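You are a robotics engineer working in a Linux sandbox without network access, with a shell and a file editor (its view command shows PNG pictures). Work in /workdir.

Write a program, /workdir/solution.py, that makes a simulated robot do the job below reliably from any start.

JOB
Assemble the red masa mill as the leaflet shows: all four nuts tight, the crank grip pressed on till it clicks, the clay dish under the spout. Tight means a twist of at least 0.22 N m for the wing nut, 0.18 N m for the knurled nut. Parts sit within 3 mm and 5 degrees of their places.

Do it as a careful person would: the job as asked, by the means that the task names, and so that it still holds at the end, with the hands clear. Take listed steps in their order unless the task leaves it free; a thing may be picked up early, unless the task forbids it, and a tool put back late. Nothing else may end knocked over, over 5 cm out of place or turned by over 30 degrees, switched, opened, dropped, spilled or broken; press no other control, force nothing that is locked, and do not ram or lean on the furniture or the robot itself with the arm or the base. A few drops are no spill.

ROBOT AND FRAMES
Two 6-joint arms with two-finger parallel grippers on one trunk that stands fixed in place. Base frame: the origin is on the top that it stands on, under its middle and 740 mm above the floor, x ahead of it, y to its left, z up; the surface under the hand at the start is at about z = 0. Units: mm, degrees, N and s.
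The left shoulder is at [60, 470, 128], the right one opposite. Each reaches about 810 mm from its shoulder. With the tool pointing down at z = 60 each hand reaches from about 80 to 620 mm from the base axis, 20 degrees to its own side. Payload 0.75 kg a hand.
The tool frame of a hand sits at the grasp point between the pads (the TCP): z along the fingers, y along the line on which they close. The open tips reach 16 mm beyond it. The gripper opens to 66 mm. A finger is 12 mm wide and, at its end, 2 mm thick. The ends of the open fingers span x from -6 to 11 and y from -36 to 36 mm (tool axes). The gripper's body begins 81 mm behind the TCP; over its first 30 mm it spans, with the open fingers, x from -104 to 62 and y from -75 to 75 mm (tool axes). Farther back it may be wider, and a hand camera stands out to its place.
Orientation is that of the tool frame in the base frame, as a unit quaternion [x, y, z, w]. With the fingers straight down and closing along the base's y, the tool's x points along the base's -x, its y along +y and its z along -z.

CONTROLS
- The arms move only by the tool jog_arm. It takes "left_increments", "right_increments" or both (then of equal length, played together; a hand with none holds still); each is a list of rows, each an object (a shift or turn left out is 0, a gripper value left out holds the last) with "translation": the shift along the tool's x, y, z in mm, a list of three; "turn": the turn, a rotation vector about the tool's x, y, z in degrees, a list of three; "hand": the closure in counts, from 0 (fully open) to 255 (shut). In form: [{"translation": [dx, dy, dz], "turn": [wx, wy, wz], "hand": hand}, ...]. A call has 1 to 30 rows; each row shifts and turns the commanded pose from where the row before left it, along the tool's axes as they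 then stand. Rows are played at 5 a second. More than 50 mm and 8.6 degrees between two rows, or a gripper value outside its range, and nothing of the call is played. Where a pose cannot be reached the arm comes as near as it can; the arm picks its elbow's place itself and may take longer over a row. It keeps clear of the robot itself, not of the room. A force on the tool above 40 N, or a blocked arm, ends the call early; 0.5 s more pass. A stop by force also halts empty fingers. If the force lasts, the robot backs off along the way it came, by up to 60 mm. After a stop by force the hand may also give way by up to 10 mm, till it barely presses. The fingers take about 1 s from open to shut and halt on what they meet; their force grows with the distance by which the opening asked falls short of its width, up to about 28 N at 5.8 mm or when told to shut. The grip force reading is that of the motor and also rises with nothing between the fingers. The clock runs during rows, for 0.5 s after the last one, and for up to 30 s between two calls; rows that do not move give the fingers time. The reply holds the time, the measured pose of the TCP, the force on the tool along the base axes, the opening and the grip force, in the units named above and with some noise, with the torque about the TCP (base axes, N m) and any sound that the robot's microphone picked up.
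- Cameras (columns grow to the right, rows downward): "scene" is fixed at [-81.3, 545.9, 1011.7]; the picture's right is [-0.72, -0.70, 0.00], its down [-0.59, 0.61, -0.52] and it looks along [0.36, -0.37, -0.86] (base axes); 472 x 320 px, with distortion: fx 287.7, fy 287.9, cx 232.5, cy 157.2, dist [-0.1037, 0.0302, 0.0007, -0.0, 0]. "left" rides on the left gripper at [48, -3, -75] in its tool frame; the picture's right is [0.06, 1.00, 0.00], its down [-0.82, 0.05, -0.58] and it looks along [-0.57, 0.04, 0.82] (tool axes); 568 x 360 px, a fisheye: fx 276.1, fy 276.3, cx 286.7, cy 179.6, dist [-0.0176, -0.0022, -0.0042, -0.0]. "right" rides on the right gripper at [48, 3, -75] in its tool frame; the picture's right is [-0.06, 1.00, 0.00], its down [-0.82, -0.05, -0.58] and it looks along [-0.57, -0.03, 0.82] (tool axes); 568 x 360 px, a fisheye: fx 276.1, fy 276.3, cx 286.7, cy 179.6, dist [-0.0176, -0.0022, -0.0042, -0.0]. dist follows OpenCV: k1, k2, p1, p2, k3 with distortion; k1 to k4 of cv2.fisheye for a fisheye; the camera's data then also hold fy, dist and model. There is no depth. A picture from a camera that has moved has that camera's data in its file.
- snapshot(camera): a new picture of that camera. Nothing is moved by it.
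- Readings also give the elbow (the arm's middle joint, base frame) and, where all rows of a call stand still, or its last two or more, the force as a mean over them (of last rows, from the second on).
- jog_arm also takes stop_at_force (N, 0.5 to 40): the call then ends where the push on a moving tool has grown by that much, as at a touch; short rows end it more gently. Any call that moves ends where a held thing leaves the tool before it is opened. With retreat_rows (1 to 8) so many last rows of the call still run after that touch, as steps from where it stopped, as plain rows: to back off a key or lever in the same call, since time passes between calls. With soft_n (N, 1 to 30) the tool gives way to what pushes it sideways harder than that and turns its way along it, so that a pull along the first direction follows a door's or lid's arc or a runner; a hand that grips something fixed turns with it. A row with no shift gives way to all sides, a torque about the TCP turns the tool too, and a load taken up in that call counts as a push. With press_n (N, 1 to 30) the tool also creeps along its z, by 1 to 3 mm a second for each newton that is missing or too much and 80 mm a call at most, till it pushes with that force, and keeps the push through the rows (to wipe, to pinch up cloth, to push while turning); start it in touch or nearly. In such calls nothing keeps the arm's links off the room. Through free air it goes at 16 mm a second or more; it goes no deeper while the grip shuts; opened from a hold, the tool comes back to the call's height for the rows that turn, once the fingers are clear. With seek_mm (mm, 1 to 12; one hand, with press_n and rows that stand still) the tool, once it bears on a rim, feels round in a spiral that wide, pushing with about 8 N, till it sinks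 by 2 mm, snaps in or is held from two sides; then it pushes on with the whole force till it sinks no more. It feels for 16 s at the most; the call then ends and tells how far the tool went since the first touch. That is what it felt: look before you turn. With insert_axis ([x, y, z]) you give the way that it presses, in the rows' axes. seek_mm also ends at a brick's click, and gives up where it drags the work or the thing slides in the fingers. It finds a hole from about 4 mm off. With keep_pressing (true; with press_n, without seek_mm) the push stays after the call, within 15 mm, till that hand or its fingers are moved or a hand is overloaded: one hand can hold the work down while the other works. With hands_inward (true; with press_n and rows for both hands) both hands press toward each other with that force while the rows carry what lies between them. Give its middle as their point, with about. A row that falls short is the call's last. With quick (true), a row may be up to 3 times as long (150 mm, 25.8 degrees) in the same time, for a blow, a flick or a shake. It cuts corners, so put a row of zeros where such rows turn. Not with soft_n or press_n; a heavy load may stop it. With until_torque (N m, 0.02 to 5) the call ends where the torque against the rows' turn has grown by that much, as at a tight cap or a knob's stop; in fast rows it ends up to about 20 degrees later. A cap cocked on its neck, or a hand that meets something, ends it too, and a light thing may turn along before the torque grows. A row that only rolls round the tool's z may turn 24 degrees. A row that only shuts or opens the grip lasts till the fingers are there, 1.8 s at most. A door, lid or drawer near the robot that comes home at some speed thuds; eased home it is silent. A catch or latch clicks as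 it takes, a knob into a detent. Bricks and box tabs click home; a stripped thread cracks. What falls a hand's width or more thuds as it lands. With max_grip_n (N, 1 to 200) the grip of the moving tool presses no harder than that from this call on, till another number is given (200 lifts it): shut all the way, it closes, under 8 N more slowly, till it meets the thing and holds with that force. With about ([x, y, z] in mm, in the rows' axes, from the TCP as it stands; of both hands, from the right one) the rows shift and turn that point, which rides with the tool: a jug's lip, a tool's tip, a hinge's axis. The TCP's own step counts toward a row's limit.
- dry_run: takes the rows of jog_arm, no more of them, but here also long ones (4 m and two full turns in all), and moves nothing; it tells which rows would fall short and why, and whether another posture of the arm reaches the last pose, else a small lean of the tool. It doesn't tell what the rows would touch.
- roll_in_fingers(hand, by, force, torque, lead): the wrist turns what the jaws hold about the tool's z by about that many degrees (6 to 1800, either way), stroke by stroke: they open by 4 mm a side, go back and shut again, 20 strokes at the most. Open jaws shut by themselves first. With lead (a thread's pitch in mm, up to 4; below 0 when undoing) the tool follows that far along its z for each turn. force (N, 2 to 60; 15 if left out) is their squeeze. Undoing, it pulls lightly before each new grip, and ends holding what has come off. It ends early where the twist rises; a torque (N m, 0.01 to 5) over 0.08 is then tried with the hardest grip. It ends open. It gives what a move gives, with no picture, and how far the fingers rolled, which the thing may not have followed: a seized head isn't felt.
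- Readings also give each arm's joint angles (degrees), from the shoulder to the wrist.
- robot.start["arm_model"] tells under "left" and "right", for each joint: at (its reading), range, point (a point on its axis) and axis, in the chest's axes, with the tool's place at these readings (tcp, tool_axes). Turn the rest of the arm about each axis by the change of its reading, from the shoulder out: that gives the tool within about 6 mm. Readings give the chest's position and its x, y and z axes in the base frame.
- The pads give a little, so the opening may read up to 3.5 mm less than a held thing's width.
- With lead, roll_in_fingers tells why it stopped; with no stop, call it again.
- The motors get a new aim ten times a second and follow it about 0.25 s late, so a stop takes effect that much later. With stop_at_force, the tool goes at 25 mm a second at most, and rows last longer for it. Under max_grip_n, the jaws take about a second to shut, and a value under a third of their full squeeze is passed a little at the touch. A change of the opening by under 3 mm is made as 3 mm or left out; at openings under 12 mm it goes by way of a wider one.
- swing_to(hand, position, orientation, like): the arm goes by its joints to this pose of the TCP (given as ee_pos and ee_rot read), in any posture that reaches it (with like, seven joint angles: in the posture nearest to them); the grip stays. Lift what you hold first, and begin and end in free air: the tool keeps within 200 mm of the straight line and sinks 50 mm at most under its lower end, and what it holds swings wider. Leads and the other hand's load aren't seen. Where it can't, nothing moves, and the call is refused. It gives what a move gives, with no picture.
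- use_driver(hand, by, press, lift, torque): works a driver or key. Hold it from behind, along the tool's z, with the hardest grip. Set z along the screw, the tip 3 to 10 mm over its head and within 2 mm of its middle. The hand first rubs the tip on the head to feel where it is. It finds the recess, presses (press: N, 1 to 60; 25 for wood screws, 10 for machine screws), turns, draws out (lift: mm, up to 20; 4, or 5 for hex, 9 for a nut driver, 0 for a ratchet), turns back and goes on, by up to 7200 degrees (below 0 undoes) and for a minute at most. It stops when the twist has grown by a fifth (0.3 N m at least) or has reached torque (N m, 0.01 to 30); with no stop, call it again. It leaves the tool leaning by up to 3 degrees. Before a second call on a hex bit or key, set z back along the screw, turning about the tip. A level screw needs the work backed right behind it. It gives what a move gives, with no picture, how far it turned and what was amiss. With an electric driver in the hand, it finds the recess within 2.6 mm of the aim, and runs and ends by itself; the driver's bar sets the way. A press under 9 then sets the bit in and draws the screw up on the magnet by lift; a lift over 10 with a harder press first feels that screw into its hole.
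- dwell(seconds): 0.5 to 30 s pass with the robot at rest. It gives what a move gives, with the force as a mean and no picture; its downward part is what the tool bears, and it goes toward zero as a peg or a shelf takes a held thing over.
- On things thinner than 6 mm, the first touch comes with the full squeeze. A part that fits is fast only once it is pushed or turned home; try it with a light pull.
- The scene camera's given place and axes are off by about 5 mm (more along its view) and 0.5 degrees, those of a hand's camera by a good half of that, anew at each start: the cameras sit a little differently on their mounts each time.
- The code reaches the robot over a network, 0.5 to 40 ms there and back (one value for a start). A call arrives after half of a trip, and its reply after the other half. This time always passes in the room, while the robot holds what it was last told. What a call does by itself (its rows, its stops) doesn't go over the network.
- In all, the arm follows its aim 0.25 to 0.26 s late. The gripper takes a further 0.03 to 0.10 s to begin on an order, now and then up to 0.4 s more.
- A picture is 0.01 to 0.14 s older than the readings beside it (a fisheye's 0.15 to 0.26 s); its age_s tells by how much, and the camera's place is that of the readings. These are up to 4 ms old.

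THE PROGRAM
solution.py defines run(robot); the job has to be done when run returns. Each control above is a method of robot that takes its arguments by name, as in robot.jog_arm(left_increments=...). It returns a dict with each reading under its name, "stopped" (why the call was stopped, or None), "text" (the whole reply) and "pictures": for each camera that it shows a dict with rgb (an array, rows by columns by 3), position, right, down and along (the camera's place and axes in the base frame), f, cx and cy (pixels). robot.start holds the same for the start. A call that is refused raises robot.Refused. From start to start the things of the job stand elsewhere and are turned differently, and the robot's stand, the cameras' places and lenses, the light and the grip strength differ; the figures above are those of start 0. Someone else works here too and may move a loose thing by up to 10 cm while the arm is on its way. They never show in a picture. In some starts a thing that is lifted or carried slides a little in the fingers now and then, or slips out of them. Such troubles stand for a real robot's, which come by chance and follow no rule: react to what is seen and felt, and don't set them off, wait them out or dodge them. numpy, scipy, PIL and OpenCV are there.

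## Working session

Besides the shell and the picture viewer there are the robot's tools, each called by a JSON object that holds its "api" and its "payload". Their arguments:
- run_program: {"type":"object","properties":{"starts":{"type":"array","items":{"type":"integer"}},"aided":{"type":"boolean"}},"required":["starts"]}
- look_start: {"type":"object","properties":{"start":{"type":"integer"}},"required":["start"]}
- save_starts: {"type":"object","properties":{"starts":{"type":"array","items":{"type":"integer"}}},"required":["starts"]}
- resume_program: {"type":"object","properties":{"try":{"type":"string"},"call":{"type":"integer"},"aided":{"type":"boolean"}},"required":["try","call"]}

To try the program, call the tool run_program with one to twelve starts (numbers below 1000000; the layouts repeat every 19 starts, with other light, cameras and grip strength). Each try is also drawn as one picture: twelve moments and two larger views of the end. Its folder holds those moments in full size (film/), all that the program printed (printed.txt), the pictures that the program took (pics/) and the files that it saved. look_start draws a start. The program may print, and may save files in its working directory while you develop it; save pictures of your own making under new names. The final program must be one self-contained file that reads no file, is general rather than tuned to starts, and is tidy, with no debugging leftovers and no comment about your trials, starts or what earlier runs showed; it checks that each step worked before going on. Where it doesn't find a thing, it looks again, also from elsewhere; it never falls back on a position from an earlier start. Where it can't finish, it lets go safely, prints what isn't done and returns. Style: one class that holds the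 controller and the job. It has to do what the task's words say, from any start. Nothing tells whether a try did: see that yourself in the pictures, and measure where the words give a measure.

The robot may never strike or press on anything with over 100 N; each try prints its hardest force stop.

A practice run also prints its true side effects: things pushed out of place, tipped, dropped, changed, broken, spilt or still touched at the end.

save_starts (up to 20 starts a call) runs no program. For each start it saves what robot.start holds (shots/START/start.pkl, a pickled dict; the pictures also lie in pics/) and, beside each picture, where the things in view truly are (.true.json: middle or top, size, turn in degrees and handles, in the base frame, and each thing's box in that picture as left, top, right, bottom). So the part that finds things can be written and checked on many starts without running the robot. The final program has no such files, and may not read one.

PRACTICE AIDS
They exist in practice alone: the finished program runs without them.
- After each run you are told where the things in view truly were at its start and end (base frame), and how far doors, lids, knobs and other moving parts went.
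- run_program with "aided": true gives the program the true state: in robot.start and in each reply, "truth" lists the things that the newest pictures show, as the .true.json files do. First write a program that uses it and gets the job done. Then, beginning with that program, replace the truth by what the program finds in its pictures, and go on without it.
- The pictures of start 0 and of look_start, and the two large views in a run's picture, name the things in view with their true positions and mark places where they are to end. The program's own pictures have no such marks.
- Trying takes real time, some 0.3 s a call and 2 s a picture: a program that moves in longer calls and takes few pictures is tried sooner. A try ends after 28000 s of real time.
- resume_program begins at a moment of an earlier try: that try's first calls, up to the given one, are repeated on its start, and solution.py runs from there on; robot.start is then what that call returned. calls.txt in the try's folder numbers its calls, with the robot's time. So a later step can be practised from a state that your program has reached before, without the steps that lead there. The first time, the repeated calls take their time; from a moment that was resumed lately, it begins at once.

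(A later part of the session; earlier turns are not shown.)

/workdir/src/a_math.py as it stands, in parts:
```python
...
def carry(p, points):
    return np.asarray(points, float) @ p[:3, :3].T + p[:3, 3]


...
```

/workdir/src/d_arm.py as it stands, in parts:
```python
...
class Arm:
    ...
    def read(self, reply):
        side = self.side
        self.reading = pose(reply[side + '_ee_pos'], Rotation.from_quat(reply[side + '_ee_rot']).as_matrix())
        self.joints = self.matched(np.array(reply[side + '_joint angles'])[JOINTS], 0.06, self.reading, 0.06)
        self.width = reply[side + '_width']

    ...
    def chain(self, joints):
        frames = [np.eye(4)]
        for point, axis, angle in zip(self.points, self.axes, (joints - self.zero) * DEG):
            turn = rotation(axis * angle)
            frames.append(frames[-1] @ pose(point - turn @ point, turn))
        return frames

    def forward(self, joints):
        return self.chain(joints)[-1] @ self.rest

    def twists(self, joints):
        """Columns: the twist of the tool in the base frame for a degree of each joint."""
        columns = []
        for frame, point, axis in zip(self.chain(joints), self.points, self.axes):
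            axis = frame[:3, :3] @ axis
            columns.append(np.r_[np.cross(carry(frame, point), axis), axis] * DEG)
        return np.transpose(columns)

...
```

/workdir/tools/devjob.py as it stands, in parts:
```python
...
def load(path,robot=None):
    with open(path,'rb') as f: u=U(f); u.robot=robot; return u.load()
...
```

```bash
cd /workdir; cat src/c_view.py src/e_parts.py
```

```text
# ----------------------------------------------------------------------------------------------
# Pictures: fitting a shape's edges to those in a hand camera's picture.
# ----------------------------------------------------------------------------------------------

class Fit:
    """A pose in the camera's frame, what the edges tell about a twist of it, and how well they match."""

    def __init__(self, place, information, pull, support, points):
        self.place, self.information, self.pull, self.support, self.points = place, information, pull, support, points

    def evidence(self, expected):
        """Information and pull on a twist of the expected pose, allowing for edges that are slightly off."""
        middle, size = self.points.mean(0), np.sqrt(self.points.var(0).sum())
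        sight = (inverse(self.place)[:3, 3] - middle) * 0.25 / size
        floor = spread(0.15, 0.15, 0.15, *[0.15 / size / DEG] * 3)
        floor[:3, :3] += np.outer(sight, sight)
        about = adjoint(pose(middle))
        soften = np.linalg.inv(np.eye(6) + self.information @ about @ floor @ about.T)
        return soften @ self.information, soften @ (self.information @ to_twist(inverse(expected) @ self.place) + self.pull)


def camera_pose(picture):
    axes = np.array([picture['right'], picture['down'], picture['along']]).T
    return pose(picture['position'], Rotation.from_matrix(axes).as_matrix())


class View:
    """One fisheye picture with its edges, and the arm and joints that it was taken with."""

    def __init__(self, picture, arm, joints):
        self.arm, self.joints = arm, joints
        self.focus = np.array([picture['f'], picture['fy']])
        self.centre = np.array([picture['cx'], picture['cy']])
        self.lens = np.array(picture['dist'], float)
        self.image = cv2.GaussianBlur(np.asarray(picture['rgb'], np.float32), (0, 0), 0.7)
        level = cv2.GaussianBlur(self.image.mean(2), (0, 0), 2)[..., None] + 20
        self.slope_x = cv2.Scharr(self.image, -1, 1, 0) / 32 / level
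        self.slope_y = cv2.Scharr(self.image, -1, 0, 1) / 32 / level
        self.open = np.zeros(self.image.shape[:2], np.uint8)
        cv2.circle(self.open, tuple(int(c) for c in self.centre), 288, 1, -1)
        self.open[:2] = self.open[-2:] = self.open[:, :2] = self.open[:, -2:] = 0
        self.blurred = {}

    def eye(self):
        """The camera's pose in the base frame."""
        return self.arm.tool(self.joints) @ self.arm.mount

    def project(self, points):
        off = np.hypot(points[..., 0], points[..., 1]) + 1e-9
        t = np.arctan2(off, points[..., 2])
        bent = t * (1 + t * t * np.polyval(self.lens[::-1], np.minimum(t * t, 1.7)))
        return self.centre + self.focus * points[..., :2] * (bent / off)[..., None]

    def rays(self, pixels):
        flat = (np.atleast_2d(pixels) - self.centre) / self.focus
        t = bent = np.linalg.norm(flat, axis=1) + 1e-9
        for _ in range(5):
            t = bent / (1 + t * t * np.polyval(self.lens[::-1], t * t))
        return np.c_[flat * (np.sin(t) / bent)[:, None], np.cos(t)]

    def spot(self, pixel, height):
        """The point at this height that a pixel shows."""
        eye = self.eye()
        ray = eye[:3, :3] @ self.rays(pixel)[0]
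        return eye[:3, 3] + ray * (height - eye[2, 3]) / min(ray[2], -0.05)

    @staticmethod
    def at(image, pixels, mode=cv2.INTER_LINEAR):
        grid = np.asarray(pixels, np.float32)
        if grid.ndim == 3:
            return cv2.remap(image, grid, None, mode)
        if not len(grid):
            return np.zeros((0,) + image.shape[2:], image.dtype)
        return cv2.remap(image, grid[:, None], None, mode)[:, 0]

    def shows(self, points):
        return (self.at(self.open, self.project(points), cv2.INTER_NEAREST) > 0) & (points[..., 2] > 0)

    def cover(self, points):
        """Leaves out what lies behind a polygon of points in the camera's frame."""
        polygon = np.round(self.project(points)).astype(np.int32)
        cv2.fillPoly(self.open, [polygon], 0)
        cv2.polylines(self.open, [polygon], True, 0, 4)

    def blot(self, points):
        """Leaves out what lies behind a dense cloud of points in the camera's frame."""
        columns, rows = np.round(self.project(points[self.shows(points)])).astype(int).T
        dots = np.zeros_like(self.open)
        dots[rows, columns] = 1
        self.open &= 1 - cv2.erode(cv2.dilate(dots, np.ones((9, 9))), np.ones((7, 7)))

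    def directions(self, blur):
        """Edge strength with its doubled angle as two channels, so that clutter averages out."""
        if blur not in self.blurred:
            xx, yy, xy = ((a * b).sum(2) for a, b in ((self.slope_x, self.slope_x), (self.slope_y, self.slope_y),
                                                      (self.slope_x, self.slope_y)))
            field = np.dstack([xx - yy, 2 * xy]) * (self.open / (xx + yy + 0.05 ** 2))[..., None]
            self.blurred[blur] = cv2.GaussianBlur(field.astype(np.float32), (0, 0), blur)
        return self.blurred[blur]

    def visible(self, shape, place, others=()):
        """The points and tangents of a shape's edges that this picture would show."""
        eye = inverse(place)[:3, 3]
        points, tangents = shape.outline(eye, np.clip(np.linalg.norm(eye) / 110, 0.7, 4.0))
        seen = self.shows(carry(place, points))
        seen[seen] = ~shape.hides(points[seen], eye)
        for other, its_place in others:
            into = inverse(its_place)
            seen[seen] = ~other.hides(carry(into @ place, points[seen]), into[:3, 3])
        return points[seen], tangents[seen]

    def normals(self, points, tangents):
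        pixels = self.project(points)
        along = unit(self.project(points + 0.1 * tangents) - pixels)
        return pixels, np.stack([-along[..., 1], along[..., 0]], -1)

    def match(self, points, tangents, reach):
        """For each edge point: pixels to the picture's edge, a weight, and how a twist moves it."""
        pixels, normal = self.normals(points, tangents)
        steps = np.arange(-reach, reach + 0.01, 0.5)
        grid = pixels[:, None] + steps[None, :, None] * normal[:, None]
        x, y = (self.at(slope, grid, cv2.INTER_CUBIC) for slope in (self.slope_x, self.slope_y))
        across = np.linalg.norm(x * normal[:, None, :1] + y * normal[:, None, 1:], axis=2)
        along = np.linalg.norm(x * normal[:, None, 1:] - y * normal[:, None, :1], axis=2)
        strength = np.maximum(across - along, 0) * self.at(self.open, grid, cv2.INTER_NEAREST)
        strength = (strength ** 2 / (strength ** 2 + 0.04 ** 2))[:, 1:-1]
        strength *= (across[:, 1:-1] >= across[:, :-2]) & (across[:, 1:-1] > across[:, 2:])
        best, each = (strength * np.exp(-2 * (steps[1:-1] / reach) ** 2)).argmax(1), np.arange(len(points))
        before, top, after = (across[each, best + i] for i in range(3))
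        weight = strength[each, best]
        gap = (steps[best + 1] + 0.25 * (before - after) / np.minimum(before - 2 * top + after, -1e-9)) * (weight > 0)
        moves = ((self.project(points[:, None] + 0.05 * np.eye(3)) - pixels[:, None]) * normal[:, None]).sum(2) / 0.05
        return gap, weight, np.c_[moves, np.cross(points, moves)]

    def refine(self, points, tangents, place, expected, doubt, reaches):
        """Draws the edges onto the picture's, held back by the expected place and the doubt about it."""
        hold = np.linalg.inv(doubt)
        for reach in reaches:
            gap, weight, moves = self.match(carry(place, points), tangents @ place[:3, :3].T, reach)
            moves = moves @ adjoint(place)
            trust = weight / (1 + (4 * gap / reach) ** 2) ** 2
            information, pull = moves.T @ (moves * trust[:, None]), moves.T @ (trust * gap)
            step = np.linalg.solve(information + hold, pull - hold @ to_twist(inverse(expected) @ place))
            place = place @ from_twist(step)
        support = np.mean(weight * np.exp(-0.5 * ((gap - moves @ step) / 0.7) ** 2))
        return Fit(place, information, pull - information @ step, support, points)

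    def guesses(self, points, tangents, expected, doubt, keep):
        """The likeliest of many places drawn within the doubt, and how many pixels they may be off."""
        thin = slice(None, None, max(1, len(points) // 150))
        points, tangents, root = points[thin], tangents[thin], np.linalg.cholesky(doubt)
        pixels, normal = self.normals(carry(expected, points), tangents @ expected[:3, :3].T)
        moves = np.array([self.project(carry(expected @ from_twist(0.01 * twist), points)) - pixels for twist in root.T]) / 0.01
        scatter = np.sqrt((moves ** 2).sum((0, 2)).mean())
        if scatter < 1.5:
            return [], 4
        draws = np.random.default_rng(0).normal(0, 1.3, (int(np.clip(40 * scatter ** 2, 300, 8000)), 6))
        blur = 1.0 if scatter < 8 else 2.0
        field = self.at(self.directions(blur), pixels + np.tensordot(draws, moves, 1))
        doubled = np.c_[normal[:, 0] ** 2 - normal[:, 1] ** 2, 2 * normal[:, 0] * normal[:, 1]]
        score = (field * doubled).sum(2).mean(1) - 0.002 * (draws ** 2).sum(1)
        return [expected @ from_twist(root @ draws[i]) for i in np.argsort(-score)[:keep]], 4 + 2 * blur

    def fit(self, shape, expected, doubt, others=(), keep=4):
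        """Finds a shape near its expected place in the camera's frame; None if too little of it shows."""
        points, tangents = self.visible(shape, expected, others)
        if len(points) < 12:
            return None
        doubt = doubt + spread(0.2, 0.2, 0.2, 0.1, 0.1, 0.1)
        starts, reach = self.guesses(points, tangents, expected, doubt, keep)
        best = max((self.refine(points, tangents, start, expected, doubt, (reach, reach, 4, 4, 3))
                    for start in [expected] + starts), key=lambda fit: fit.support)
        points, tangents = self.visible(shape, best.place, others)
        return self.refine(points, tangents, best.place, expected, doubt, (3, 3, 2.5)) if len(points) >= 12 else None


class Belief:
    """A Kalman filter over attributes of the arms and things: poses, or the six offsets of an arm."""

    def __init__(self, unknowns):
        self.slots = {unknown: slice(6 * i, 6 * i + 6) for i, unknown in enumerate(unknowns)}
        self.covariance = np.zeros((6 * len(unknowns),) * 2)

    def reset(self, unknown, doubt):
        slot = self.slots[unknown]
        self.covariance[slot] = self.covariance[:, slot] = 0
        self.covariance[slot, slot] = doubt

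    def loosen(self, unknown, doubt):
        self.covariance[self.slots[unknown], self.slots[unknown]] += doubt

    def dependence(self, terms):
        matrix = np.zeros((6, len(self.covariance)))
        for unknown, block in terms:
            matrix[:, self.slots[unknown]] += block
        return matrix

    def doubt(self, dependence):
        return dependence @ self.covariance @ dependence.T

    def surprise(self, dependence, information, pull):
        """By how many standard deviations this evidence would move what it is about."""
        doubt = self.doubt(dependence)
        weights = np.linalg.solve(np.eye(6) + information @ doubt, pull)
        return np.sqrt(max(weights @ doubt @ weights, 0))

    def update(self, dependence, information, pull):
        gain = self.covariance @ dependence.T @ np.linalg.inv(np.eye(6) + information @ self.doubt(dependence))
        steps, covariance = gain @ pull, self.covariance - gain @ information @ dependence @ self.covariance
        self.covariance = (covariance + covariance.T) / 2
        for (owner, name), slot in self.slots.items():
            if steps[slot].any():
                value = getattr(owner, name)
                setattr(owner, name, value + steps[slot] if value.ndim == 1 else value @ from_twist(steps[slot]))


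# ----------------------------------------------------------------------------------------------
# The mill and its parts. Each has its origin in the middle of its underside, with z up.
# ----------------------------------------------------------------------------------------------

STUDS = [86.3 * direction(angle) for angle in (0, 120, 240)]
ROUND = range(0, 360, 15)
SQUARE = (0, 90, 180, 270)

# Redness, blueness and lightness beside the table's, and how widely each may differ.
BRASS = (0.37, -0.5, -0.35), (0.15, 0.25, 0.6)
WOOD = (0.31, -0.16, -0.04), (0.12, 0.15, 0.3)
GREY = (0.13, 0.07, 0), (0.07, 0.09, 0.4)
BLACK = (0.1, 0.14, -0.95), (0.08, 0.1, 0.35)
BROWN = (0.57, -0.2, -0.25), (0.2, 0.17, 0.4)
RED = (0.9, 0, -0.65), (0.3, 0.15, 0.4)
TELLING = ('dish', 'gasket', 'bridge', 'bronze bush', 'nylon bush', 'block', 'upper plate', 'hopper', 'grinding plate', 'wiper',
           'crank', 'crank grip', 'knurled nut', 'worm', 'wing nut')


def mill_shape():
    shape = Shape().turned([(11, 45), (11, 59), (59.8, 59), (59.8, 87.8), (70, 87.8), (70, 90.8), (75, 90.8), (74, 87.8),
                            (74, 48), (40, 48), (40, 6.3)], rings=(1, 3, 6, 8), flanks=(7,))
    for stud in STUDS:
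        shape.turned([(0, 114), (2.8, 114), (2.8, 87.1)], stud[:2], rings=(1,))
        shape.turned([(0, 87.1), (13.2, 87.1), (13.2, 73), (0, 73)], stud[:2], rings=(1,))
    for side in (1, -1):
        shape.turned([(0, 196.7), (4, 196.7), (4, 178.7), (7.3, 178.7), (7.3, 21), (13, 21), (13, 6.3)], (0, side * 108.3),
                     rings=(1, 3), flanks=(1, 3))
        shape.box((-11.9, side * 121.7, 0), (11.9, side * 142.1, 4.2))
    return shape.box((-51.4, -121.7, 0), (51.4, 121.7, 6.3)).box((-103, -30, 48), (-66, 30, 72), edges='')


def block_shape():
    return Shape().box((-69, -34.8, 0), (30, 34.8, 27)).box((-53.6, -24.4, 27), (-43.4, 24.4, 36.5))


def bush_shape(flange, body, length):
    profile = [(6.2, 0), (body, 0), (body, length), (flange, length), (flange, length + 10), (7.5, length + 10),
               (6.2, length + 8.7), (6.2, 0)]
    return Shape().turned(profile, rings=(1, 3, 4, 6), flanks=(1, 3))


def spindle_shape():
    shape = Shape().turned([(0, 182), (2.9, 182), (2.9, 166.4)], rings=(1,))
    shape.turned([(0, 153.2), (5.9, 153.2), (5.9, 89.7)], rings=(1,)).turned([(0, 0), (5.9, 0), (5.9, 20)], rings=(1,))
    shape.box((-6.9, -6.9, 20), (6.9, 6.9, 89.7), edges='z').square(13.8, 89.7)
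    return shape.box((-4.1, -4.1, 153.2), (4.1, 4.1, 166.4), edges='z').square(8.2, 166.4)


def wiper_shape():
    shape = Shape().turned([(0, 9), (16.2, 9), (16.2, 18), (0, 18)]).square(14.4, 18)
    for angle in SQUARE:
        shape.box((16.5, -1.7, 0), (56, 1.7, 18), upright(0, 0, 0, angle))
    return shape


def plate_shape():
    return Shape().turned([(0, 0), (50, 0), (50, 10), (14.8, 10), (14.8, 24), (0, 24)], rings=(1, 2, 4)).square(14.4, 24)


def worm_shape():
    shape = Shape().turned([(0, 0), (12.4, 0), (12.4, 34), (0, 34)], rings=(2,), flanks=()).square(14.2, 34)
    return shape.turned([(12.4, 1), (16.5, 2), (16.5, 28), (12.4, 30)], rings=(), flanks=())


def upper_shape():
    shape = Shape().turned([(20.7, 0), (73.5, 0), (73.5, 10), (26.5, 10), (26.5, 30), (20.7, 30), (20.7, 0)],
                           rings=(1, 2, 4, 5), flanks=(3,))
    for stud in STUDS:
        shape.turned([(3.6, 0), (11.6, 0), (11.6, 10), (3.6, 10), (3.6, 0)], stud[:2], rings=(2, 3), flanks=())
    return shape


def wing_nut_shape():
    shape = Shape().turned([(3.1, 0), (6.8, 0), (6.8, 10.3), (3.1, 10.3), (3.1, 0)], rings=(1, 2, 3), flanks=(1,))
    wing = np.array([(6.8, 0, 2.8), (11.8, 0, 5.8), (16.3, 0, 11.3), (16.3, 0, 16.6), (14.5, 0, 18.4), (8.9, 0, 18.4),
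                     (6.8, 0, 10.3)])
    for end in (1, -1):
        faces = [wing * (end, 1, 1) + (0, side, 0) for side in (1.8, -1.8)]
        shape.path(*faces[0]).path(*faces[1]).path(faces[0][3], faces[1][3]).solid(np.vstack(faces))
    return shape


def bridge_shape():
    shape = Shape().turned([(10.3, 0), (18.5, 0), (18.5, 14), (11.3, 14), (10.3, 13), (10.3, 0)], rings=(1, 2, 4), flanks=(1,))
    for end in (1, -1):
        shape.turned([(4.3, 0), (11.9, 0), (11.9, 14), (5.3, 14), (4.3, 13), (4.3, 0)], (end * 108, 0), (1, 2, 4), (1,))
        shape.box((end * 15, -9, 1), (end * 100, 9, 12.5), edges='x')
    return shape


def crank_shape():
    shape = Shape().turned([(0, 0), (14, 0), (14, 14), (0, 14)]).square(8.6, 14).box((12, -6.6, 0), (100, 6.6, 8.2), edges='x')
    return shape.turned([(0, 0), (12.4, 0), (12.4, 8.9), (3.6, 8.9), (3.6, 29.5), (0, 29.5)], (110.5, 0), rings=(1, 2, 4))


def ring_shape(inner, outer, height):
    return Shape().turned([(inner, 0), (outer, 0), (outer, height), (inner, height), (inner, 0)], rings=(1, 2, 3), flanks=())


def hopper_shape():
    return Shape().turned([(27, 0), (30, 0), (30, 20), (63, 70), (60.5, 70), (27, 20), (27, 0)], rings=(1, 3, 4, 5), flanks=(1, 2))


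def knurled_nut_shape():
    return Shape().turned([(0, 0), (13.7, 0), (13.7, 13), (8, 14.5), (0, 15)], rings=(1, 2), flanks=(1,))


def grip_shape():
    return Shape().turned([(0, 0), (11.6, 0), (11.7, 23), (13.9, 33.3), (9, 42), (0, 42)], rings=(1, 3, 4), flanks=(1, 2, 3))


def dish_shape():
    return Shape().turned([(0, 0), (34, 0), (46, 10), (55, 39), (52, 39), (43, 12), (32, 4), (0, 4)], rings=(2, 3, 4), flanks=(2,))


def holds(point, leans, azimuths=(0,), spins=ROUND, slant=0, cost=0):
    """Tool poses whose fingertips reach down to a point, each with a cost that grows along the list of leans."""
    grips = []
    for (rank, lean), azimuth, spin in itertools.product(enumerate(leans), azimuths, spins):
        pinch = pose(point + UP * (4 * np.cos(lean * DEG) + 5 * abs(np.sin(lean * DEG))), tool_axes(azimuth, lean))
        tipped = pose(point, rotation((slant * DEG, 0, 0))) @ pose(np.negative(point))
        grips.append((cost + rank / 2, upright(0, 0, 0, spin) @ tipped @ pinch @ inverse(PINCH)))
    return grips


@dataclasses.dataclass(eq=False)
class Thing:
    """A part: its looks, how it is held and fitted, and its place in the base frame or in a hand."""

    name: str
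    shape: Shape
    colour: tuple
    period: float = 0       # the turn after which it looks the same; 0 if it is round
    width: float = 0        # between the fingers
    grips: list = ()
    seat: np.ndarray = None     # in the mill's frame
    turns: tuple = ROUND    # the turns at which it fits its seat
    gates: tuple = ()       # heights over the seat at which it enters a narrow fit
    drop: float = 0         # how far above the seat the fingers may have to let go
    rest: float = 0         # its height as it lies ready
    stand: tuple = None     # what it lies ready on, and where on that
    place: np.ndarray = None
    holder: Arm = None
    seated: bool = False

    def __post_init__(self):
        self.fine, self.coarse = self.shape.cloud(3), self.shape.cloud(8)
        self.size = np.linalg.norm(self.coarse, axis=1).max()

    def where(self):
        return self.place if self.holder is None else self.holder.tool() @ self.place


def make_things():
    any_lean, steep = (0, 10, -10, 20, -20, 30, 40, 45), (-45, -40, 45, 50, -50, 40, 35, 55, 30, 20)
    return [
        Thing('mill', mill_shape(), RED, 360),
        Thing('block', block_shape(), WOOD, 360),
        Thing('bronze bush', bush_shape(15.7, 10.6, 12), BRASS, 0, 31, holds((0, 0, 15), any_lean), upright(0, 0, 47), gates=(12,)),
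        Thing('spindle', spindle_shape(), GREY, 90, 13, holds((0, 0, 72), (55, 50, 60, 65), spins=SQUARE), upright(0, 0, 49, 45),
              (0, 90, 180, 270, 10, 100, 190, 280, -10, 80, 170, 260), (20,), stand=('block', upright(0, 0, 7))),
        Thing('wiper', wiper_shape(), GREY, 90, 31, holds((0, 0, 9), steep, (45,), SQUARE), upright(0, 0, 60), SQUARE, (133, 69.7), 50),
        Thing('grinding plate', plate_shape(), GREY, 90, 29, holds((0, 0, 13), steep), upright(0, 0, 72), SQUARE, (124, 60.7), 40),
        Thing('worm', worm_shape(), GREY, 90, 32, holds((0, 0, 17), steep), upright(0, 0, 102), SQUARE, (100, 36.7), 20),
        Thing('gasket', ring_shape(59.8, 69.5, 4), BROWN, 0, 9, holds((0, 64.6, -1), any_lean, (0, 180)), upright(0, 0, 87.8),
              drop=10, rest=14),
        Thing('upper plate', upper_shape(), GREY, 120, 53, holds((0, 0, 14), steep), upright(0, 0, 91.8), (0, 120, 240), (44, 22.2)),
        *(Thing('wing nut', wing_nut_shape(), BRASS, 180, 13, holds((0, 0, 4), any_lean, spins=(0, 180)), pose(stud + UP * 101.8),
                gates=(12.2,)) for stud in STUDS),
        Thing('hopper', hopper_shape(), GREY, 0, 2, holds((0, 52.8, 56.7), (0, 10, -10), (0, 180), slant=-33.5), upright(0, 0, 101.8),
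              gates=(20,)),
        Thing('bridge', bridge_shape(), RED, 180, 36, holds((0, 0, 4), any_lean, spins=(0, 180))
              + holds((0, 0, 4), any_lean, spins=(-30, 30, 150, 210), cost=2), upright(0, 0, 178.7, 90), (0, 180),
              (18,)),
        Thing('nylon bush', bush_shape(14.7, 9.6, 14), BLACK, 0, 29, holds((0, 0, 17), any_lean), upright(0, 0, 178.7),
              gates=(36.7, 23.3, 14)),
        Thing('crank', crank_shape(), GREY, 360, 13, [grip for x in (26, 50, 80) for grip in holds((x, 0, 2.5), any_lean, (0, 180), (0,), cost=x / 13 - 2)], upright(0, 0, 202.7), SQUARE,
              (28.3, 12.7)),
        Thing('washer', ring_shape(3.4, 11.9, 3), GREY, 0, 23, holds((0, 0, -2), any_lean), upright(0, 0, 216.7), gates=(14.3,),
              drop=8, stand=('block', upright(-48.5, 0, 37))),
        Thing('knurled nut', knurled_nut_shape(), BLACK, 0, 27, holds((0, 0, 4), any_lean), upright(0, 0, 219.7), gates=(11.3,)),
        Thing('crank grip', grip_shape(), BROWN, 0, 24, holds((0, 0, 16), any_lean), upright(0, -110.5, 211.6), gates=(20.6,)),
        Thing('dish', dish_shape(), BROWN, 0, 3, holds((0, 49.3, 25), (0, 10, 20, -10), (0, 180), slant=-17), upright(-110, 0, 0)),
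    ]
```

```bash
cd /workdir; cat src/f_plan.py tools/dev.py tools/devjob.py tools/exp.py tools/mv.py; ls runs; ls start0/pics
```

```text
# ----------------------------------------------------------------------------------------------
# Searching: several views put together into a plan of the table, in which the parts are sought.
# ----------------------------------------------------------------------------------------------

class Plan:
    """Edges and colours of a patch of the table as seen from above, level by level."""

    CELL = 1.5

    def __init__(self, views, low, high):
        self.views, self.layers = views, {}
        self.knots = np.dstack(np.meshgrid(*(np.arange(a, b, 8 * self.CELL) for a, b in zip(low, high)), indexing='ij'))
        self.places = cv2.resize(self.knots, None, fx=8, fy=8)
        self.free, self.tints = np.ones(self.places.shape[:2], np.float32), []
        for view in views:
            red, green, blue = np.moveaxis(np.log(view.image + 10), 2, 0)
            around = cv2.medianBlur(view.image[..., 1].astype(np.uint8), 61)
            tint = np.dstack([red - green, blue - green, green - np.log(around + np.float32(10))])
            table = tint[(view.open > 0) & (red - green < -0.06) & (blue < green)]
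            self.tints.append(tint - np.median(table, axis=0) if len(table) > 3000 else tint)

    def layer(self, height):
        """Five channels: the edges' strength by their doubled angle, redness, blueness and lightness."""
        if height not in self.layers:
            total, weights = np.zeros(self.places.shape[:2] + (5,), np.float32), np.full(self.places.shape[:2], 0.1, np.float32)
            for view, tint in zip(self.views, self.tints):
                points = carry(inverse(view.eye()), np.insert(self.knots, 2, height, axis=2))
                near = (300 / np.linalg.norm(points, axis=2)) ** 4 * view.shows(points)
                if near.max() > 0.2:
                    box = tuple(slice(i.min(), i.max() + 1) for i in np.nonzero(near > 0.2))
                    pixels, near = (cv2.resize(a[box].astype(np.float32), None, fx=8, fy=8) for a in (view.project(points), near))
                    box = tuple(slice(8 * part.start, 8 * part.stop) for part in box)
                    weight = near * cv2.erode(view.at(view.open, pixels, cv2.INTER_NEAREST), None)
                    colours = view.at(tint, pixels)
                    dx, dy = (cv2.Scharr(colours, -1, *way) / 32 for way in ((0, 1), (1, 0)))
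                    xx, yy, xy = (cv2.transform(a * b, np.ones((1, 3))) for a, b in ((dx, dx), (dy, dy), (dx, dy)))
                    edges = np.dstack([xx - yy, 2 * xy]) / (xx + yy + 0.05 ** 2)[..., None]
                    total[box] += np.dstack([edges, colours]) * weight[..., None]
                    weights[box] += weight
            self.layers[height] = cv2.split(cv2.GaussianBlur(total / weights[..., None], (0, 0), 0.6))
        return self.layers[height]

    def strike(self, points):
        """Leaves out the cells under these points, which belong to something known."""
        cells = np.round((points[:, :2] - self.places[8, 8]) / self.CELL).astype(int) + 8
        taken = np.zeros_like(self.free)
        taken[tuple(cells[((cells >= 0) & (cells < taken.shape)).all(1)].T)] = 1
        self.free *= 1 - cv2.dilate(taken, np.ones((5, 5)))

    def add(self, score, image, point, factor):
        """Adds to each cell's score what the image holds at a point's distance from it."""
        i, j = np.round(point[:2] / self.CELL).astype(int)
        rows, columns = score.shape
        to = score[max(-i, 0):rows - max(i, 0), max(-j, 0):columns - max(j, 0)]
        cv2.scaleAdd(image[max(i, 0):rows - max(-i, 0), max(j, 0):columns - max(-j, 0)], factor, to, to)

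    def candidates(self, thing, count):
        """The places where the plan looks most like the thing, each with its score."""
        eye, draw = UP * 1e4, np.random.default_rng(0)
        edges, tangents = thing.shape.outline(eye, self.CELL)
        level = draw.permutation(np.nonzero((abs(tangents[:, 2]) < 0.3) & ~thing.shape.hides(edges, eye))[0])[:60]
        face = draw.permutation(thing.fine[~thing.shape.hides(thing.fine, eye, 0.1)])[:30]
        *heights, middle = 5 * np.round((np.r_[edges[level, 2], face[:, 2].mean()] + thing.rest) / 5)
        layers = {height: [channel * self.free for channel in self.layer(height)[:2]] for height in set(heights)}
        unlike = sum(((tint - mean) / width) ** 2 for tint, mean, width in zip(self.layer(middle)[2:], *thing.colour))
        likeness = np.exp(-unlike / 2) * self.free
        best, yaws = np.full((2, *likeness.shape), -1.0)
        for yaw in np.arange(0, thing.period or 1, 3 * self.CELL / thing.size / DEG):
            turn, score = upright(0, 0, 0, yaw), np.zeros_like(likeness)
            for point in carry(turn, face):
                self.add(score, likeness, point, 1 / len(face))
            for point, (x, y, _), height in zip(carry(turn, edges[level]), carry(turn, tangents[level]), heights):
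                self.add(score, layers[height][0], point, (y * y - x * x) / len(level))
                self.add(score, layers[height][1], point, -2 * x * y / len(level))
            yaws[score > best] = yaw
            best = np.maximum(best, score)
        found = []
        for _ in range(count):
            cell = np.unravel_index(best.argmax(), best.shape)
            found.append((best[cell], upright(*self.places[cell], thing.rest, yaws[cell])))
            best[np.linalg.norm(self.places - self.places[cell], axis=2) < 20] = -1
        return found
import glob as _g, pickle, json, sys, time
for _f in sorted(_g.glob('/workdir/src/*.py')): exec(compile(open(_f).read(),_f,'exec'))
sys.path.insert(0,'/workdir/tools')
from base import readlog
np.set_printoptions(precision=2,suppress=True,linewidth=220)
def draw(v,items,box,size=600,gain=1.4):
    x,y,h=box; k=size/(2*h); M=np.array([[k,0,-(x-h)*k],[0,k,-(y-h)*k]])
    src=getattr(v,'rgb',v.image)
    im=cv2.warpAffine(np.ascontiguousarray(src[:,:,::-1]).astype(np.uint8),M,(size,size),flags=cv2.INTER_CUBIC); im=(255*(im/255.)**(1/gain)).astype(np.uint8)
    for uv,col in items:
        for p in (uv-[x-h,y-h])*k:
            if np.isfinite(p).all() and abs(p).max()<1e4: cv2.circle(im,(int(round(p[0])),int(round(p[1]))),1,col,-1)
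    return im
def sheet(ims,cols,dst='/workdir/v/a.png'):
    ims=list(ims)
    while len(ims)%cols: ims.append(ims[0]*0)
    cv2.imwrite(dst,np.vstack([np.hstack(ims[i:i+cols]) for i in range(0,len(ims),cols)]))
def overlay(v,sh,rel,size=450,pad=1.3,text='',others=(),dots=True):
    P,T=v.visible(sh,rel,others)
    if len(P)<2: return np.zeros((size,size,3),np.uint8)
    uv=v.project(carry(rel,P)); c=(uv.max(0)+uv.min(0))/2; h=max((uv.max(0)-uv.min(0)).max()/2*pad,12)
    im=draw(v,[(uv,(255,0,255))] if dots else [],(c[0],c[1],h),size); cv2.putText(im,text,(4,14),0,0.5,(0,255,255)); return im
def shots_of(run):
    """(index, side, picture, last reading) for each snapshot of a logged run"""
    L=readlog(f'/workdir/runs/{run}/log.pkl'); last=L[0][2]; out=[]
    for i,(n,kw,r,dt) in enumerate(L):
        if n=='snapshot': out.append((i,kw['camera'],r['pictures'][kw['camera']],last))
        elif 'left_ee_pos' in r: last=r
    return L[0][2],out
import os; os.environ['OPENBLAS_NUM_THREADS']='1'; os.environ['OMP_NUM_THREADS']='1'
import sys,types,traceback
exec(open('/workdir/tools/dev.py').read()); cv2.setNumThreads(0)
import io
class Counted:
    def __init__(s,robot): s._r=robot; s.start=robot.start; s.Refused=robot.Refused; s.n=0; s.t=0; s.real=0; s.truth={}; s.note(robot.start)
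    def note(s,r):
        s.t=r.get('time_s',s.t); w=0
        for t in r.get('truth') or []:
            n=t['name']
            if n=='wing nut': n+=str(w); w+=1
            s.truth[n]=t
    def __getattr__(s,name):
        def f(**kw):
            t=time.time(); s.n+=1; r=getattr(s._r,name)(**kw); s.real+=time.time()-t; s.note(r); return r
        return f
class P(pickle.Pickler):
    def persistent_id(s,o):
        if isinstance(o,Counted): return 'robot'
        if isinstance(o,type) and o.__name__ in ('Arm','Thing','Shape','Belief','Dev','MillAssembler','Fit','View','Exp') : return o.__name__
class U(pickle.Unpickler):
    def persistent_load(s,k): return s.robot if k=='robot' else globals().get(k,Dev)
def save(o,path):
    with open(path,'wb') as f: P(f).dump(o)
def load(path,robot=None):
    with open(path,'rb') as f: u=U(f); u.robot=robot; return u.load()
def fmt(p): return '%s yaw %.1f tilt %.1f'%(p[:3,3].round(1),yaw_of(p),tilt_of(p))
class Dev(MillAssembler):
    verbose=True; keep=True
    def __init__(s,robot):
        super().__init__(Counted(robot)); s.moves=[]; s.fits=[]
    def say(s,*a): print(f'[{s.robot.n} {s.robot.t:.0f}s]',*a,flush=True)
    def log(s,*a):
        with open('log.txt','a') as f: print(f'[{s.robot.n} {s.robot.t:.0f}s]',*a,file=f)
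    def order(s,control,**kw):
        r=super().order(control,**kw)
        if control!='jog_arm' or r['stopped'] or 'sound' in r or any(w in r['text'] for w in ('click','thud','crack','reach')): s.log(control,r['stopped'],{k:v for k,v in r.items() if not k.startswith(('left_','right_','chest','head','text','pictures','truth','time_s','stopped'))},'|'.join(l for l in r['text'].split('\n') if not l.startswith(('left_','right_','chest','head','time_s')))[:500])
        return r
    def glide(s,arm,way,pace,rest=0,lead=None,width=None):
        q0,aim0,sag0=arm.joints,arm.aim,arm.sag
        super().glide(arm,way,pace,rest,lead,width)
        s.moves.append((s.robot.n,arm.side,q0,aim0,sag0,way[-1],way[-2] if len(way)>1 else q0,arm.aim,arm.joints,lead is None,arm.load and arm.load.name,s.reply[arm.side+'_force'],s.reply[arm.side+'_wrist_torque']))
    def snapshot(s,arm):
        r=super().snapshot(arm); r[0]['n']=s.robot.n; return r
    def view(s,snapshot):
        v=MillAssembler.view(snapshot); v.rgb=snapshot[0]['rgb']; v.n=snapshot[0].get('n',0); return v
    def locate(s,view,thing,least=0.35,**kw):
        before=inverse(view.eye())@thing.where(); dep=s.dependence(view,thing); got=[]; orig=view.fit
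        def fit(*a,**k): got.append((orig(*a,**k),a)); return got[-1][0]
        view.fit=fit; sur=[]; so=s.belief.surprise; s.belief.surprise=lambda *a:(sur.append(so(*a)),sur[-1])[1]
        try: r=super().locate(view,thing,least,**kw)
        finally: del view.fit; del s.belief.surprise
        f=got[-1][0] if got else None
        if f is None: s.log('fit',view.n,view.arm.side[0],thing.name,'hidden'); return r
        d=to_twist(inverse(before)@f.place)
        s.log('fit',view.n,view.arm.side[0],thing.name,'OK' if r else 'REJ','sup %.2f n %d sur %.1f'%(f.support,len(f.points),sur[-1] if sur else -1),'d',np.r_[d[:3],d[3:]/DEG].round(1),'dist %.0f'%np.linalg.norm(f.place[:3,3]))
        if s.keep:
            uv=view.project(carry(f.place,f.points)); c=(uv.max(0)+uv.min(0))/2; h=max((uv.max(0)-uv.min(0)).max()/2*1.3,25)
            im=draw(view,[(uv,(255,0,255) if r else (0,0,255))],(c[0],c[1],h),400); cv2.putText(im,'%d%s %s %.2f'%(view.n,view.arm.side[0],thing.name,f.support),(4,14),0,0.5,(0,255,255))
            os.makedirs('fits',exist_ok=True); cv2.imwrite('fits/%04d_%s.jpg'%(view.n,thing.name.replace(' ','_')),im)
        return r
    def checkpoint(s,name):
        save(s,f'ck_{name}.pkl'); s.say('checkpoint',name,'call',s.robot.n,'cpu %.0f real %.0f'%(time.process_time(),s.robot.real))
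    @classmethod
    def resume(cls,robot,path):
        s=load(path,Counted(robot)); s.__class__=cls; s.reply=robot.start; s.moves=[]
        for a in s.arms: a.read(robot.start)
        new=make_things()
        for a,b in zip(s.things,new):
            for k,v in vars(b).items():
                if k not in ('place','holder','seated')+(('stand','rest') if 'gates' in vars(a) and k in ('stand','rest') and a.place is not None else ()): setattr(a,k,v)
        return s
exec(open('/workdir/tools/devjob.py').read())
import glob,re
def start_no(): return int(re.search(r'start(\d+)',os.getcwd()).group(1))
def describe(T):
    z=T[:3,2]; lean=np.degrees(np.arccos(-z[2])); return '%s%.0f@%.0f'%('-' if T[2,0]>0.01 else '',lean,heading(z) if lean>1 else heading(-T[:3,0]))
def guard(f):
    def run(robot):
        box={}
        try: f(robot,box)
        except Exception:
            traceback.print_exc(file=sys.stdout,limit=-3)
            if 's' in box: save(box['s'],'fail.pkl')
        if 's' in box: pickle.dump(box['s'].moves,open('moves.pkl','wb'))
    return run
def tw(p): t=to_twist(p); return np.r_[t[:3],t[3:]/DEG].round(1)
def take(s,arm,th,goals,drop=0):
    for _ in range(3):
        start=s.lying(th); c,grip,goal,d=s.choose(arm,th,start,goals,drop)
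        s.say(th.name,arm.side,'cost %.1f'%c,describe(start@grip),'->',describe(goal@grip),'drop',d)
        s.travel(arm,s.hover(arm,start@grip,th.width+12),th.width+12,rest=2)
        if not s.sight(arm,th): raise Trouble('not seen')
        s.say(' seen',tw(inverse(start)@th.place))
        if span(start,s.lying(th))<35: break
    s.grasp(arm,th,grip); s.say(' held w %.1f'%arm.width,tw(grip@th.place))
    return goal,d
import pickle,sys,numpy as np
np.set_printoptions(precision=2,suppress=True,linewidth=220,floatmode='fixed',sign=' ')
M=pickle.load(open(f'/workdir/runs/{sys.argv[1]}/moves.pkl','rb'))
for n,side,q0,aim0,sag0,tgt,prev,aim,q,free,load,F,T in M:
    if len(sys.argv)>2 and not int(sys.argv[2])<=n<=int(sys.argv[3]): continue
    print('%3d %s'%(n,side[0]),'want',np.clip(tgt-q0,-9,9),'daim',np.clip(aim-aim0,-9,9),'lag',aim-q,'err',q-tgt)
002_start1
003_start0
004_start4
005_start4
006_start15
006_start4
006_start8
007_start15
007_start4
008_start1
008_start4
008_start8
009_start4
010_start1
010_start2
010_start3
010_start4
010_start5
010_start6
010_start7
010_start8
011_start0
011_start10
011_start11
011_start12
011_start13
011_start14
011_start15
011_start16
011_start17
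011_start18
011_start9
012_start4
013_start4
014_start4
000_left.json
000_left.png
000_right.json
000_right.png
000_scene.json
000_scene.png
```

```bash
cd /workdir; sed -n 283,326p src/g_job.py; cat runs/013_start4/printed.txt | tail -40; cat runs/013_start4/solution.py 2>/dev/null | head -60; ls runs/013_start4
```

```text
        return pose(target - axes @ (arm.mount[:3, 3] + sight * distance), axes)

    def bearing(self, arm, point):
        return heading(point - arm.shoulder)

    def park(self, arm):
        home = pose(arm.shoulder * (1, 1, 0) + 260 * direction(-15 * np.sign(arm.shoulder[1])) + UP * 290,
                    tool_axes(-15 * np.sign(arm.shoulder[1]), 20))
        if span(arm.tool(), home) > 30:
            self.travel(arm, home, rest=0)

    # Searching ---------------------------------------------------------------------------------

    @staticmethod
    def nearest(views, point, count):
        """The views that show a point from closest by."""
        showing = [view for view in views if view.shows(carry(inverse(view.eye()), [point]))[0]]
        return sorted(showing, key=lambda view: np.linalg.norm(view.eye()[:3, 3] - point))[:count]

    def support(self, views, thing):
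        """How well the nearest views bear out that a thing is about where it is believed to be."""
        doubt = spread(1.5, 1.5, 0.3, 0.1, 0.1, 2)
        fits = [view.fit(thing.shape, inverse(view.eye()) @ thing.place, doubt, self.hiders(view, thing), 2)
                for view in self.nearest(views, thing.place[:3, 3] + UP * 15, 3)]
        return np.mean([fit.support for fit in fits if fit] or [0])

    def put(self, thing, place):
        """Takes a thing to stand here, with whatever still rides on it, and returns them all."""
        self.believe(thing, place, ON_TABLE)
        riders = [rider for rider in self.things if rider.stand and rider.stand[0] == thing.name]
        for rider in riders:
            self.believe(rider, None if place is None else place @ rider.stand[1], ON_TABLE)
        return [thing] + riders

    def search(self, snapshots, things, low, high):
        """Seeks things on a patch of the table, the most telling first, and returns those not found."""
        views = [self.view(snapshot) for snapshot in snapshots]
        for view in views:
            view.blot(carry(inverse(view.eye()) @ self.mill.place, self.mill.fine))
        plan = Plan(views, low, high)
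        plan.free[(plan.places > LEAFLET[0][:2]).all(2)] = 0
        for thing in things:
            self.put(thing, None)
        for thing in self.things:
exec(open('/workdir/tools/exp.py').read(),globals())
@guard
def run(robot,box):
    s=box['s']=Dev.resume(robot,f'/workdir/v/found{start_no()}.pkl'); s.floor=0; s.keep=False
    L,R=s.arms; s.park(R)
    s.travel(L,pose((300,130,200),tool_axes(-50,15)))
    rng=np.random.default_rng(1); out=[]
    def go(tag,aims,rest=0):
        a0=L.aim; s.play(L,aims,rest=rest); out.append((tag,a0,np.array(aims),L.joints,s.robot.t,s.reply['left_force']))
    def wait(tag):
        s.order('dwell',seconds=0.5); out.append((tag,L.aim,np.zeros((0,6)),L.joints,s.robot.t,s.reply['left_force']))
    B=np.array([0.3,1.0,0.5,0.45,0.42,0.45]); c=L.aim.copy()
    for k in range(12):
        go('A',[c+(-1)**k*B*rng.uniform(1.1,2.5)]); wait('a'); wait('a')
    for sign in (1,-1):
        for k in range(22): go('B',[L.aim+sign*B/5],rest=1)
    for name,n,hold in (('C1',8,1),('C2',6,2),('C3',14,1)):
        for k in range(10):
            cc=c+B*rng.uniform(-1,1,6)
            go(name,[cc+B*(-1)**i*((3.2 if hold==1 else 2.2)*(1-i/n)+0.6) for i in range(n) for _ in range(hold)]+[cc],rest=1)
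    for amp in (1.5,2,2.5,3):
        for sign in (1,-1):
            for k in range(3):
                mid=L.joints+(out[-1][2][-1]-out[-1][3] if k==0 and amp==1.5 and sign==1 else 0)*0+sag if 'sag' in dir() else None
                if mid is None:
                    sag=np.mean([o[2][-1]-o[3] for o in out if o[0][0]=='C'],0); mid=L.joints+sag
                go('D%.1f'%(amp*sign),[mid+sign*amp*B,mid],rest=1)
    pickle.dump(out,open('ident.pkl','wb'))
calls.txt
film
film.png
ident.pkl
log.txt
moves.pkl
pics
printed.txt
solution.py
```

View /workdir/start0/pics/000_scene.png

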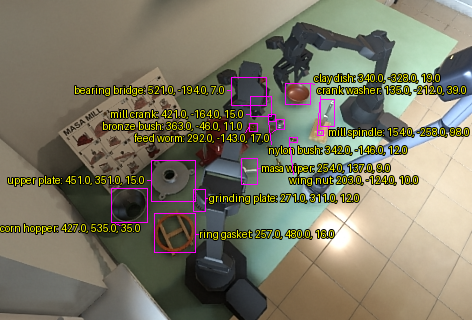

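```bash
cd /workdir; ls runs/010_start1 runs/011_start0; cat > tools/sag.py <<'EOF'
exec(open('/workdir/tools/devjob.py').read())
import glob
class R: pass
rows=[]
for n in range(19):
    s=load(f'/workdir/v/found{n}.pkl')
    for m in s.moves:
        k,side,q0,aim0,sag0,tgt,prev,aim,q=m[:9]
        arm=s.left if side=='left' else s.right
        d=np.sign(aim-tgt-sag0)*(abs(aim-tgt-sag0)>0.2)
        fr=arm.chain(q); pts=[carry(fr[2],arm.points[2]),carry(fr[4],arm.points[4]),arm.forward(q)[:3,3]]
        tw=arm.twists(q)/DEG
        lev=np.array([[ (tw[:3,j]+np.cross(tw[3:,j],p))[2] for p in pts] for j in range(6)])/1000
        lev[2:,0]=0; lev[3:,1]=0
        rows.append((n,side=='left',aim-q,d,lev,q))
print(len(rows))
N=np.array([r[0] for r in rows]); Ls=np.array([r[1] for r in rows]); lag=np.array([r[2] for r in rows]); D=np.array([r[3] for r in rows]); LV=np.array([r[4] for r in rows])
pickle.dump(rows,open('/workdir/v/sagrows.pkl','wb'))
for j in range(6):
    ok=D[:,j]!=0
    cols=[c for c in range(3) if abs(LV[:,j,c]).max()>1e-3]
    A=np.c_[LV[:,j][:,cols],D[:,j]]
    c=np.linalg.lstsq(A[ok],lag[ok,j],rcond=None)[0]
    g=LV[:,j][:,cols]@c[:-1]
    A2=np.c_[LV[:,j][:,cols],D[:,j],D[:,j]*abs(g)]
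    c2=np.linalg.lstsq(A2[ok],lag[ok,j],rcond=None)[0]
    r=(lag[:,j]-A2@c2)
    print(j,ok.sum(),cols,c,'rms %.2f'%(lag[ok,j]-A[ok]@c).std(),c2,'rms %.2f'%r[ok].std(),'g range',g.min().round(2),g.max().round(2))
    print('   per start band dev',np.array([(r*D[:,j])[ok&(N==n)].mean() for n in range(19)]))
    print('   per start sag dev ',np.array([(r)[ok&(N==n)].mean() for n in range(19)]), 'L/R',r[ok&Ls].mean().round(2),r[ok&~Ls].mean().round(2))
EOF
python tools/sag.py
```

```text
runs/010_start1:
calls.txt
ck_ready.pkl
film
film.png
log.txt
pics
printed.txt
solution.py
survey.pkl

runs/011_start0:
calls.txt
ck_ready.pkl
film
film.png
log.txt
pics
printed.txt
solution.py
survey.pkl
418
0 417 [] [0.16] rms 0.17 [0.16 0.  ] rms 0.17 g range 0.0 0.0
   per start band dev [ 0.02  0.02 -0.03  0.05 -0.01 -0.07 -0.01 -0.   -0.03  0.01 -0.02  0.08 -0.03  0.03 -0.05  0.04  0.07 -0.03 -0.04]
   per start sag dev  [ 0.04 -0.08 -0.03 -0.   -0.03 -0.02 -0.01  0.03  0.02  0.02  0.04 -0.06  0.04  0.01  0.    0.02 -0.1  -0.02 -0.06] L/R -0.01 -0.01
1 418 [0, 1, 2] [2.09 0.54 1.46 0.97] rms 0.20 [0.15 2.04 0.68 0.51 0.43] rms 0.19 g range -1.49 -0.23
   per start band dev [ 0.05 -0.09  0.06 -0.04  0.06 -0.1   0.04  0.06 -0.06  0.07  0.01  0.04  0.04 -0.02 -0.08 -0.03  0.06 -0.03 -0.04]
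   per start sag dev  [-0.02  0.07 -0.02  0.02 -0.1   0.1  -0.06  0.01  0.03  0.   -0.08 -0.05  0.    0.07  0.06  0.02 -0.04  0.   -0.02] L/R 0.0 -0.01
2 418 [1, 2] [1.16 0.13 0.45] rms 0.28 [ 1.16  0.13  0.48 -0.07] rms 0.28 g range -0.4 -0.36
   per start band dev [ 0.    0.03  0.03 -0.01 -0.   -0.04 -0.02  0.    0.04  0.02 -0.11  0.13  0.01  0.03 -0.08  0.02 -0.06  0.06 -0.06]
   per start sag dev  [-0.05 -0.01  0.02 -0.02  0.09 -0.05  0.09 -0.08  0.07 -0.07  0.06  0.02 -0.04 -0.07 -0.04 -0.03 -0.01 -0.    0.11] L/R 0.01 -0.01
3 377 [2] [3.04 0.06] rms 0.17 [-5.84  0.05  2.95] rms 0.17 g range -0.27 0.38
   per start band dev [-0.01  0.06  0.01 -0.09  0.01 -0.02 -0.02 -0.    0.04  0.   -0.03  0.03 -0.    0.01 -0.05 -0.04  0.08 -0.01  0.07]
   per start sag dev  [-0.03  0.1   0.05  0.01  0.01  0.05 -0.04 -0.05 -0.03 -0.05 -0.05  0.06 -0.05  0.01  0.02 -0.03  0.02  0.03  0.04] L/R -0.01 0.02
4 417 [2] [1.77 0.2 ] rms 0.21 [ 1.85  0.2  -0.1 ] rms 0.21 g range -0.25 0.07
   per start band dev [-0.04  0.03  0.05  0.06  0.01 -0.03 -0.05 -0.04  0.01  0.05 -0.01  0.01  0.01 -0.01 -0.08  0.02 -0.    0.06 -0.04]
   per start sag dev  [ 0.   -0.04  0.04 -0.02 -0.07  0.01  0.03  0.03 -0.08  0.   -0.09  0.01 -0.   -0.02 -0.01  0.03  0.01 -0.05 -0.1 ] L/R -0.01 -0.02
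5 387 [] [0.13] rms 0.24 [0.13 0.  ] rms 0.24 g range 0.0 0.0
   per start band dev [-0.    0.15 -0.04  0.04  0.03 -0.04 -0.01 -0.12 -0.07 -0.07 -0.05 -0.    0.02  0.03  0.05 -0.    0.05  0.01  0.01]
   per start sag dev  [ 0.01 -0.11 -0.1  -0.01 -0.03 -0.06 -0.08  0.12 -0.04  0.02  0.06 -0.11 -0.01  0.01 -0.01  0.03 -0.13  0.   -0.11] L/R -0.03 -0.03
```

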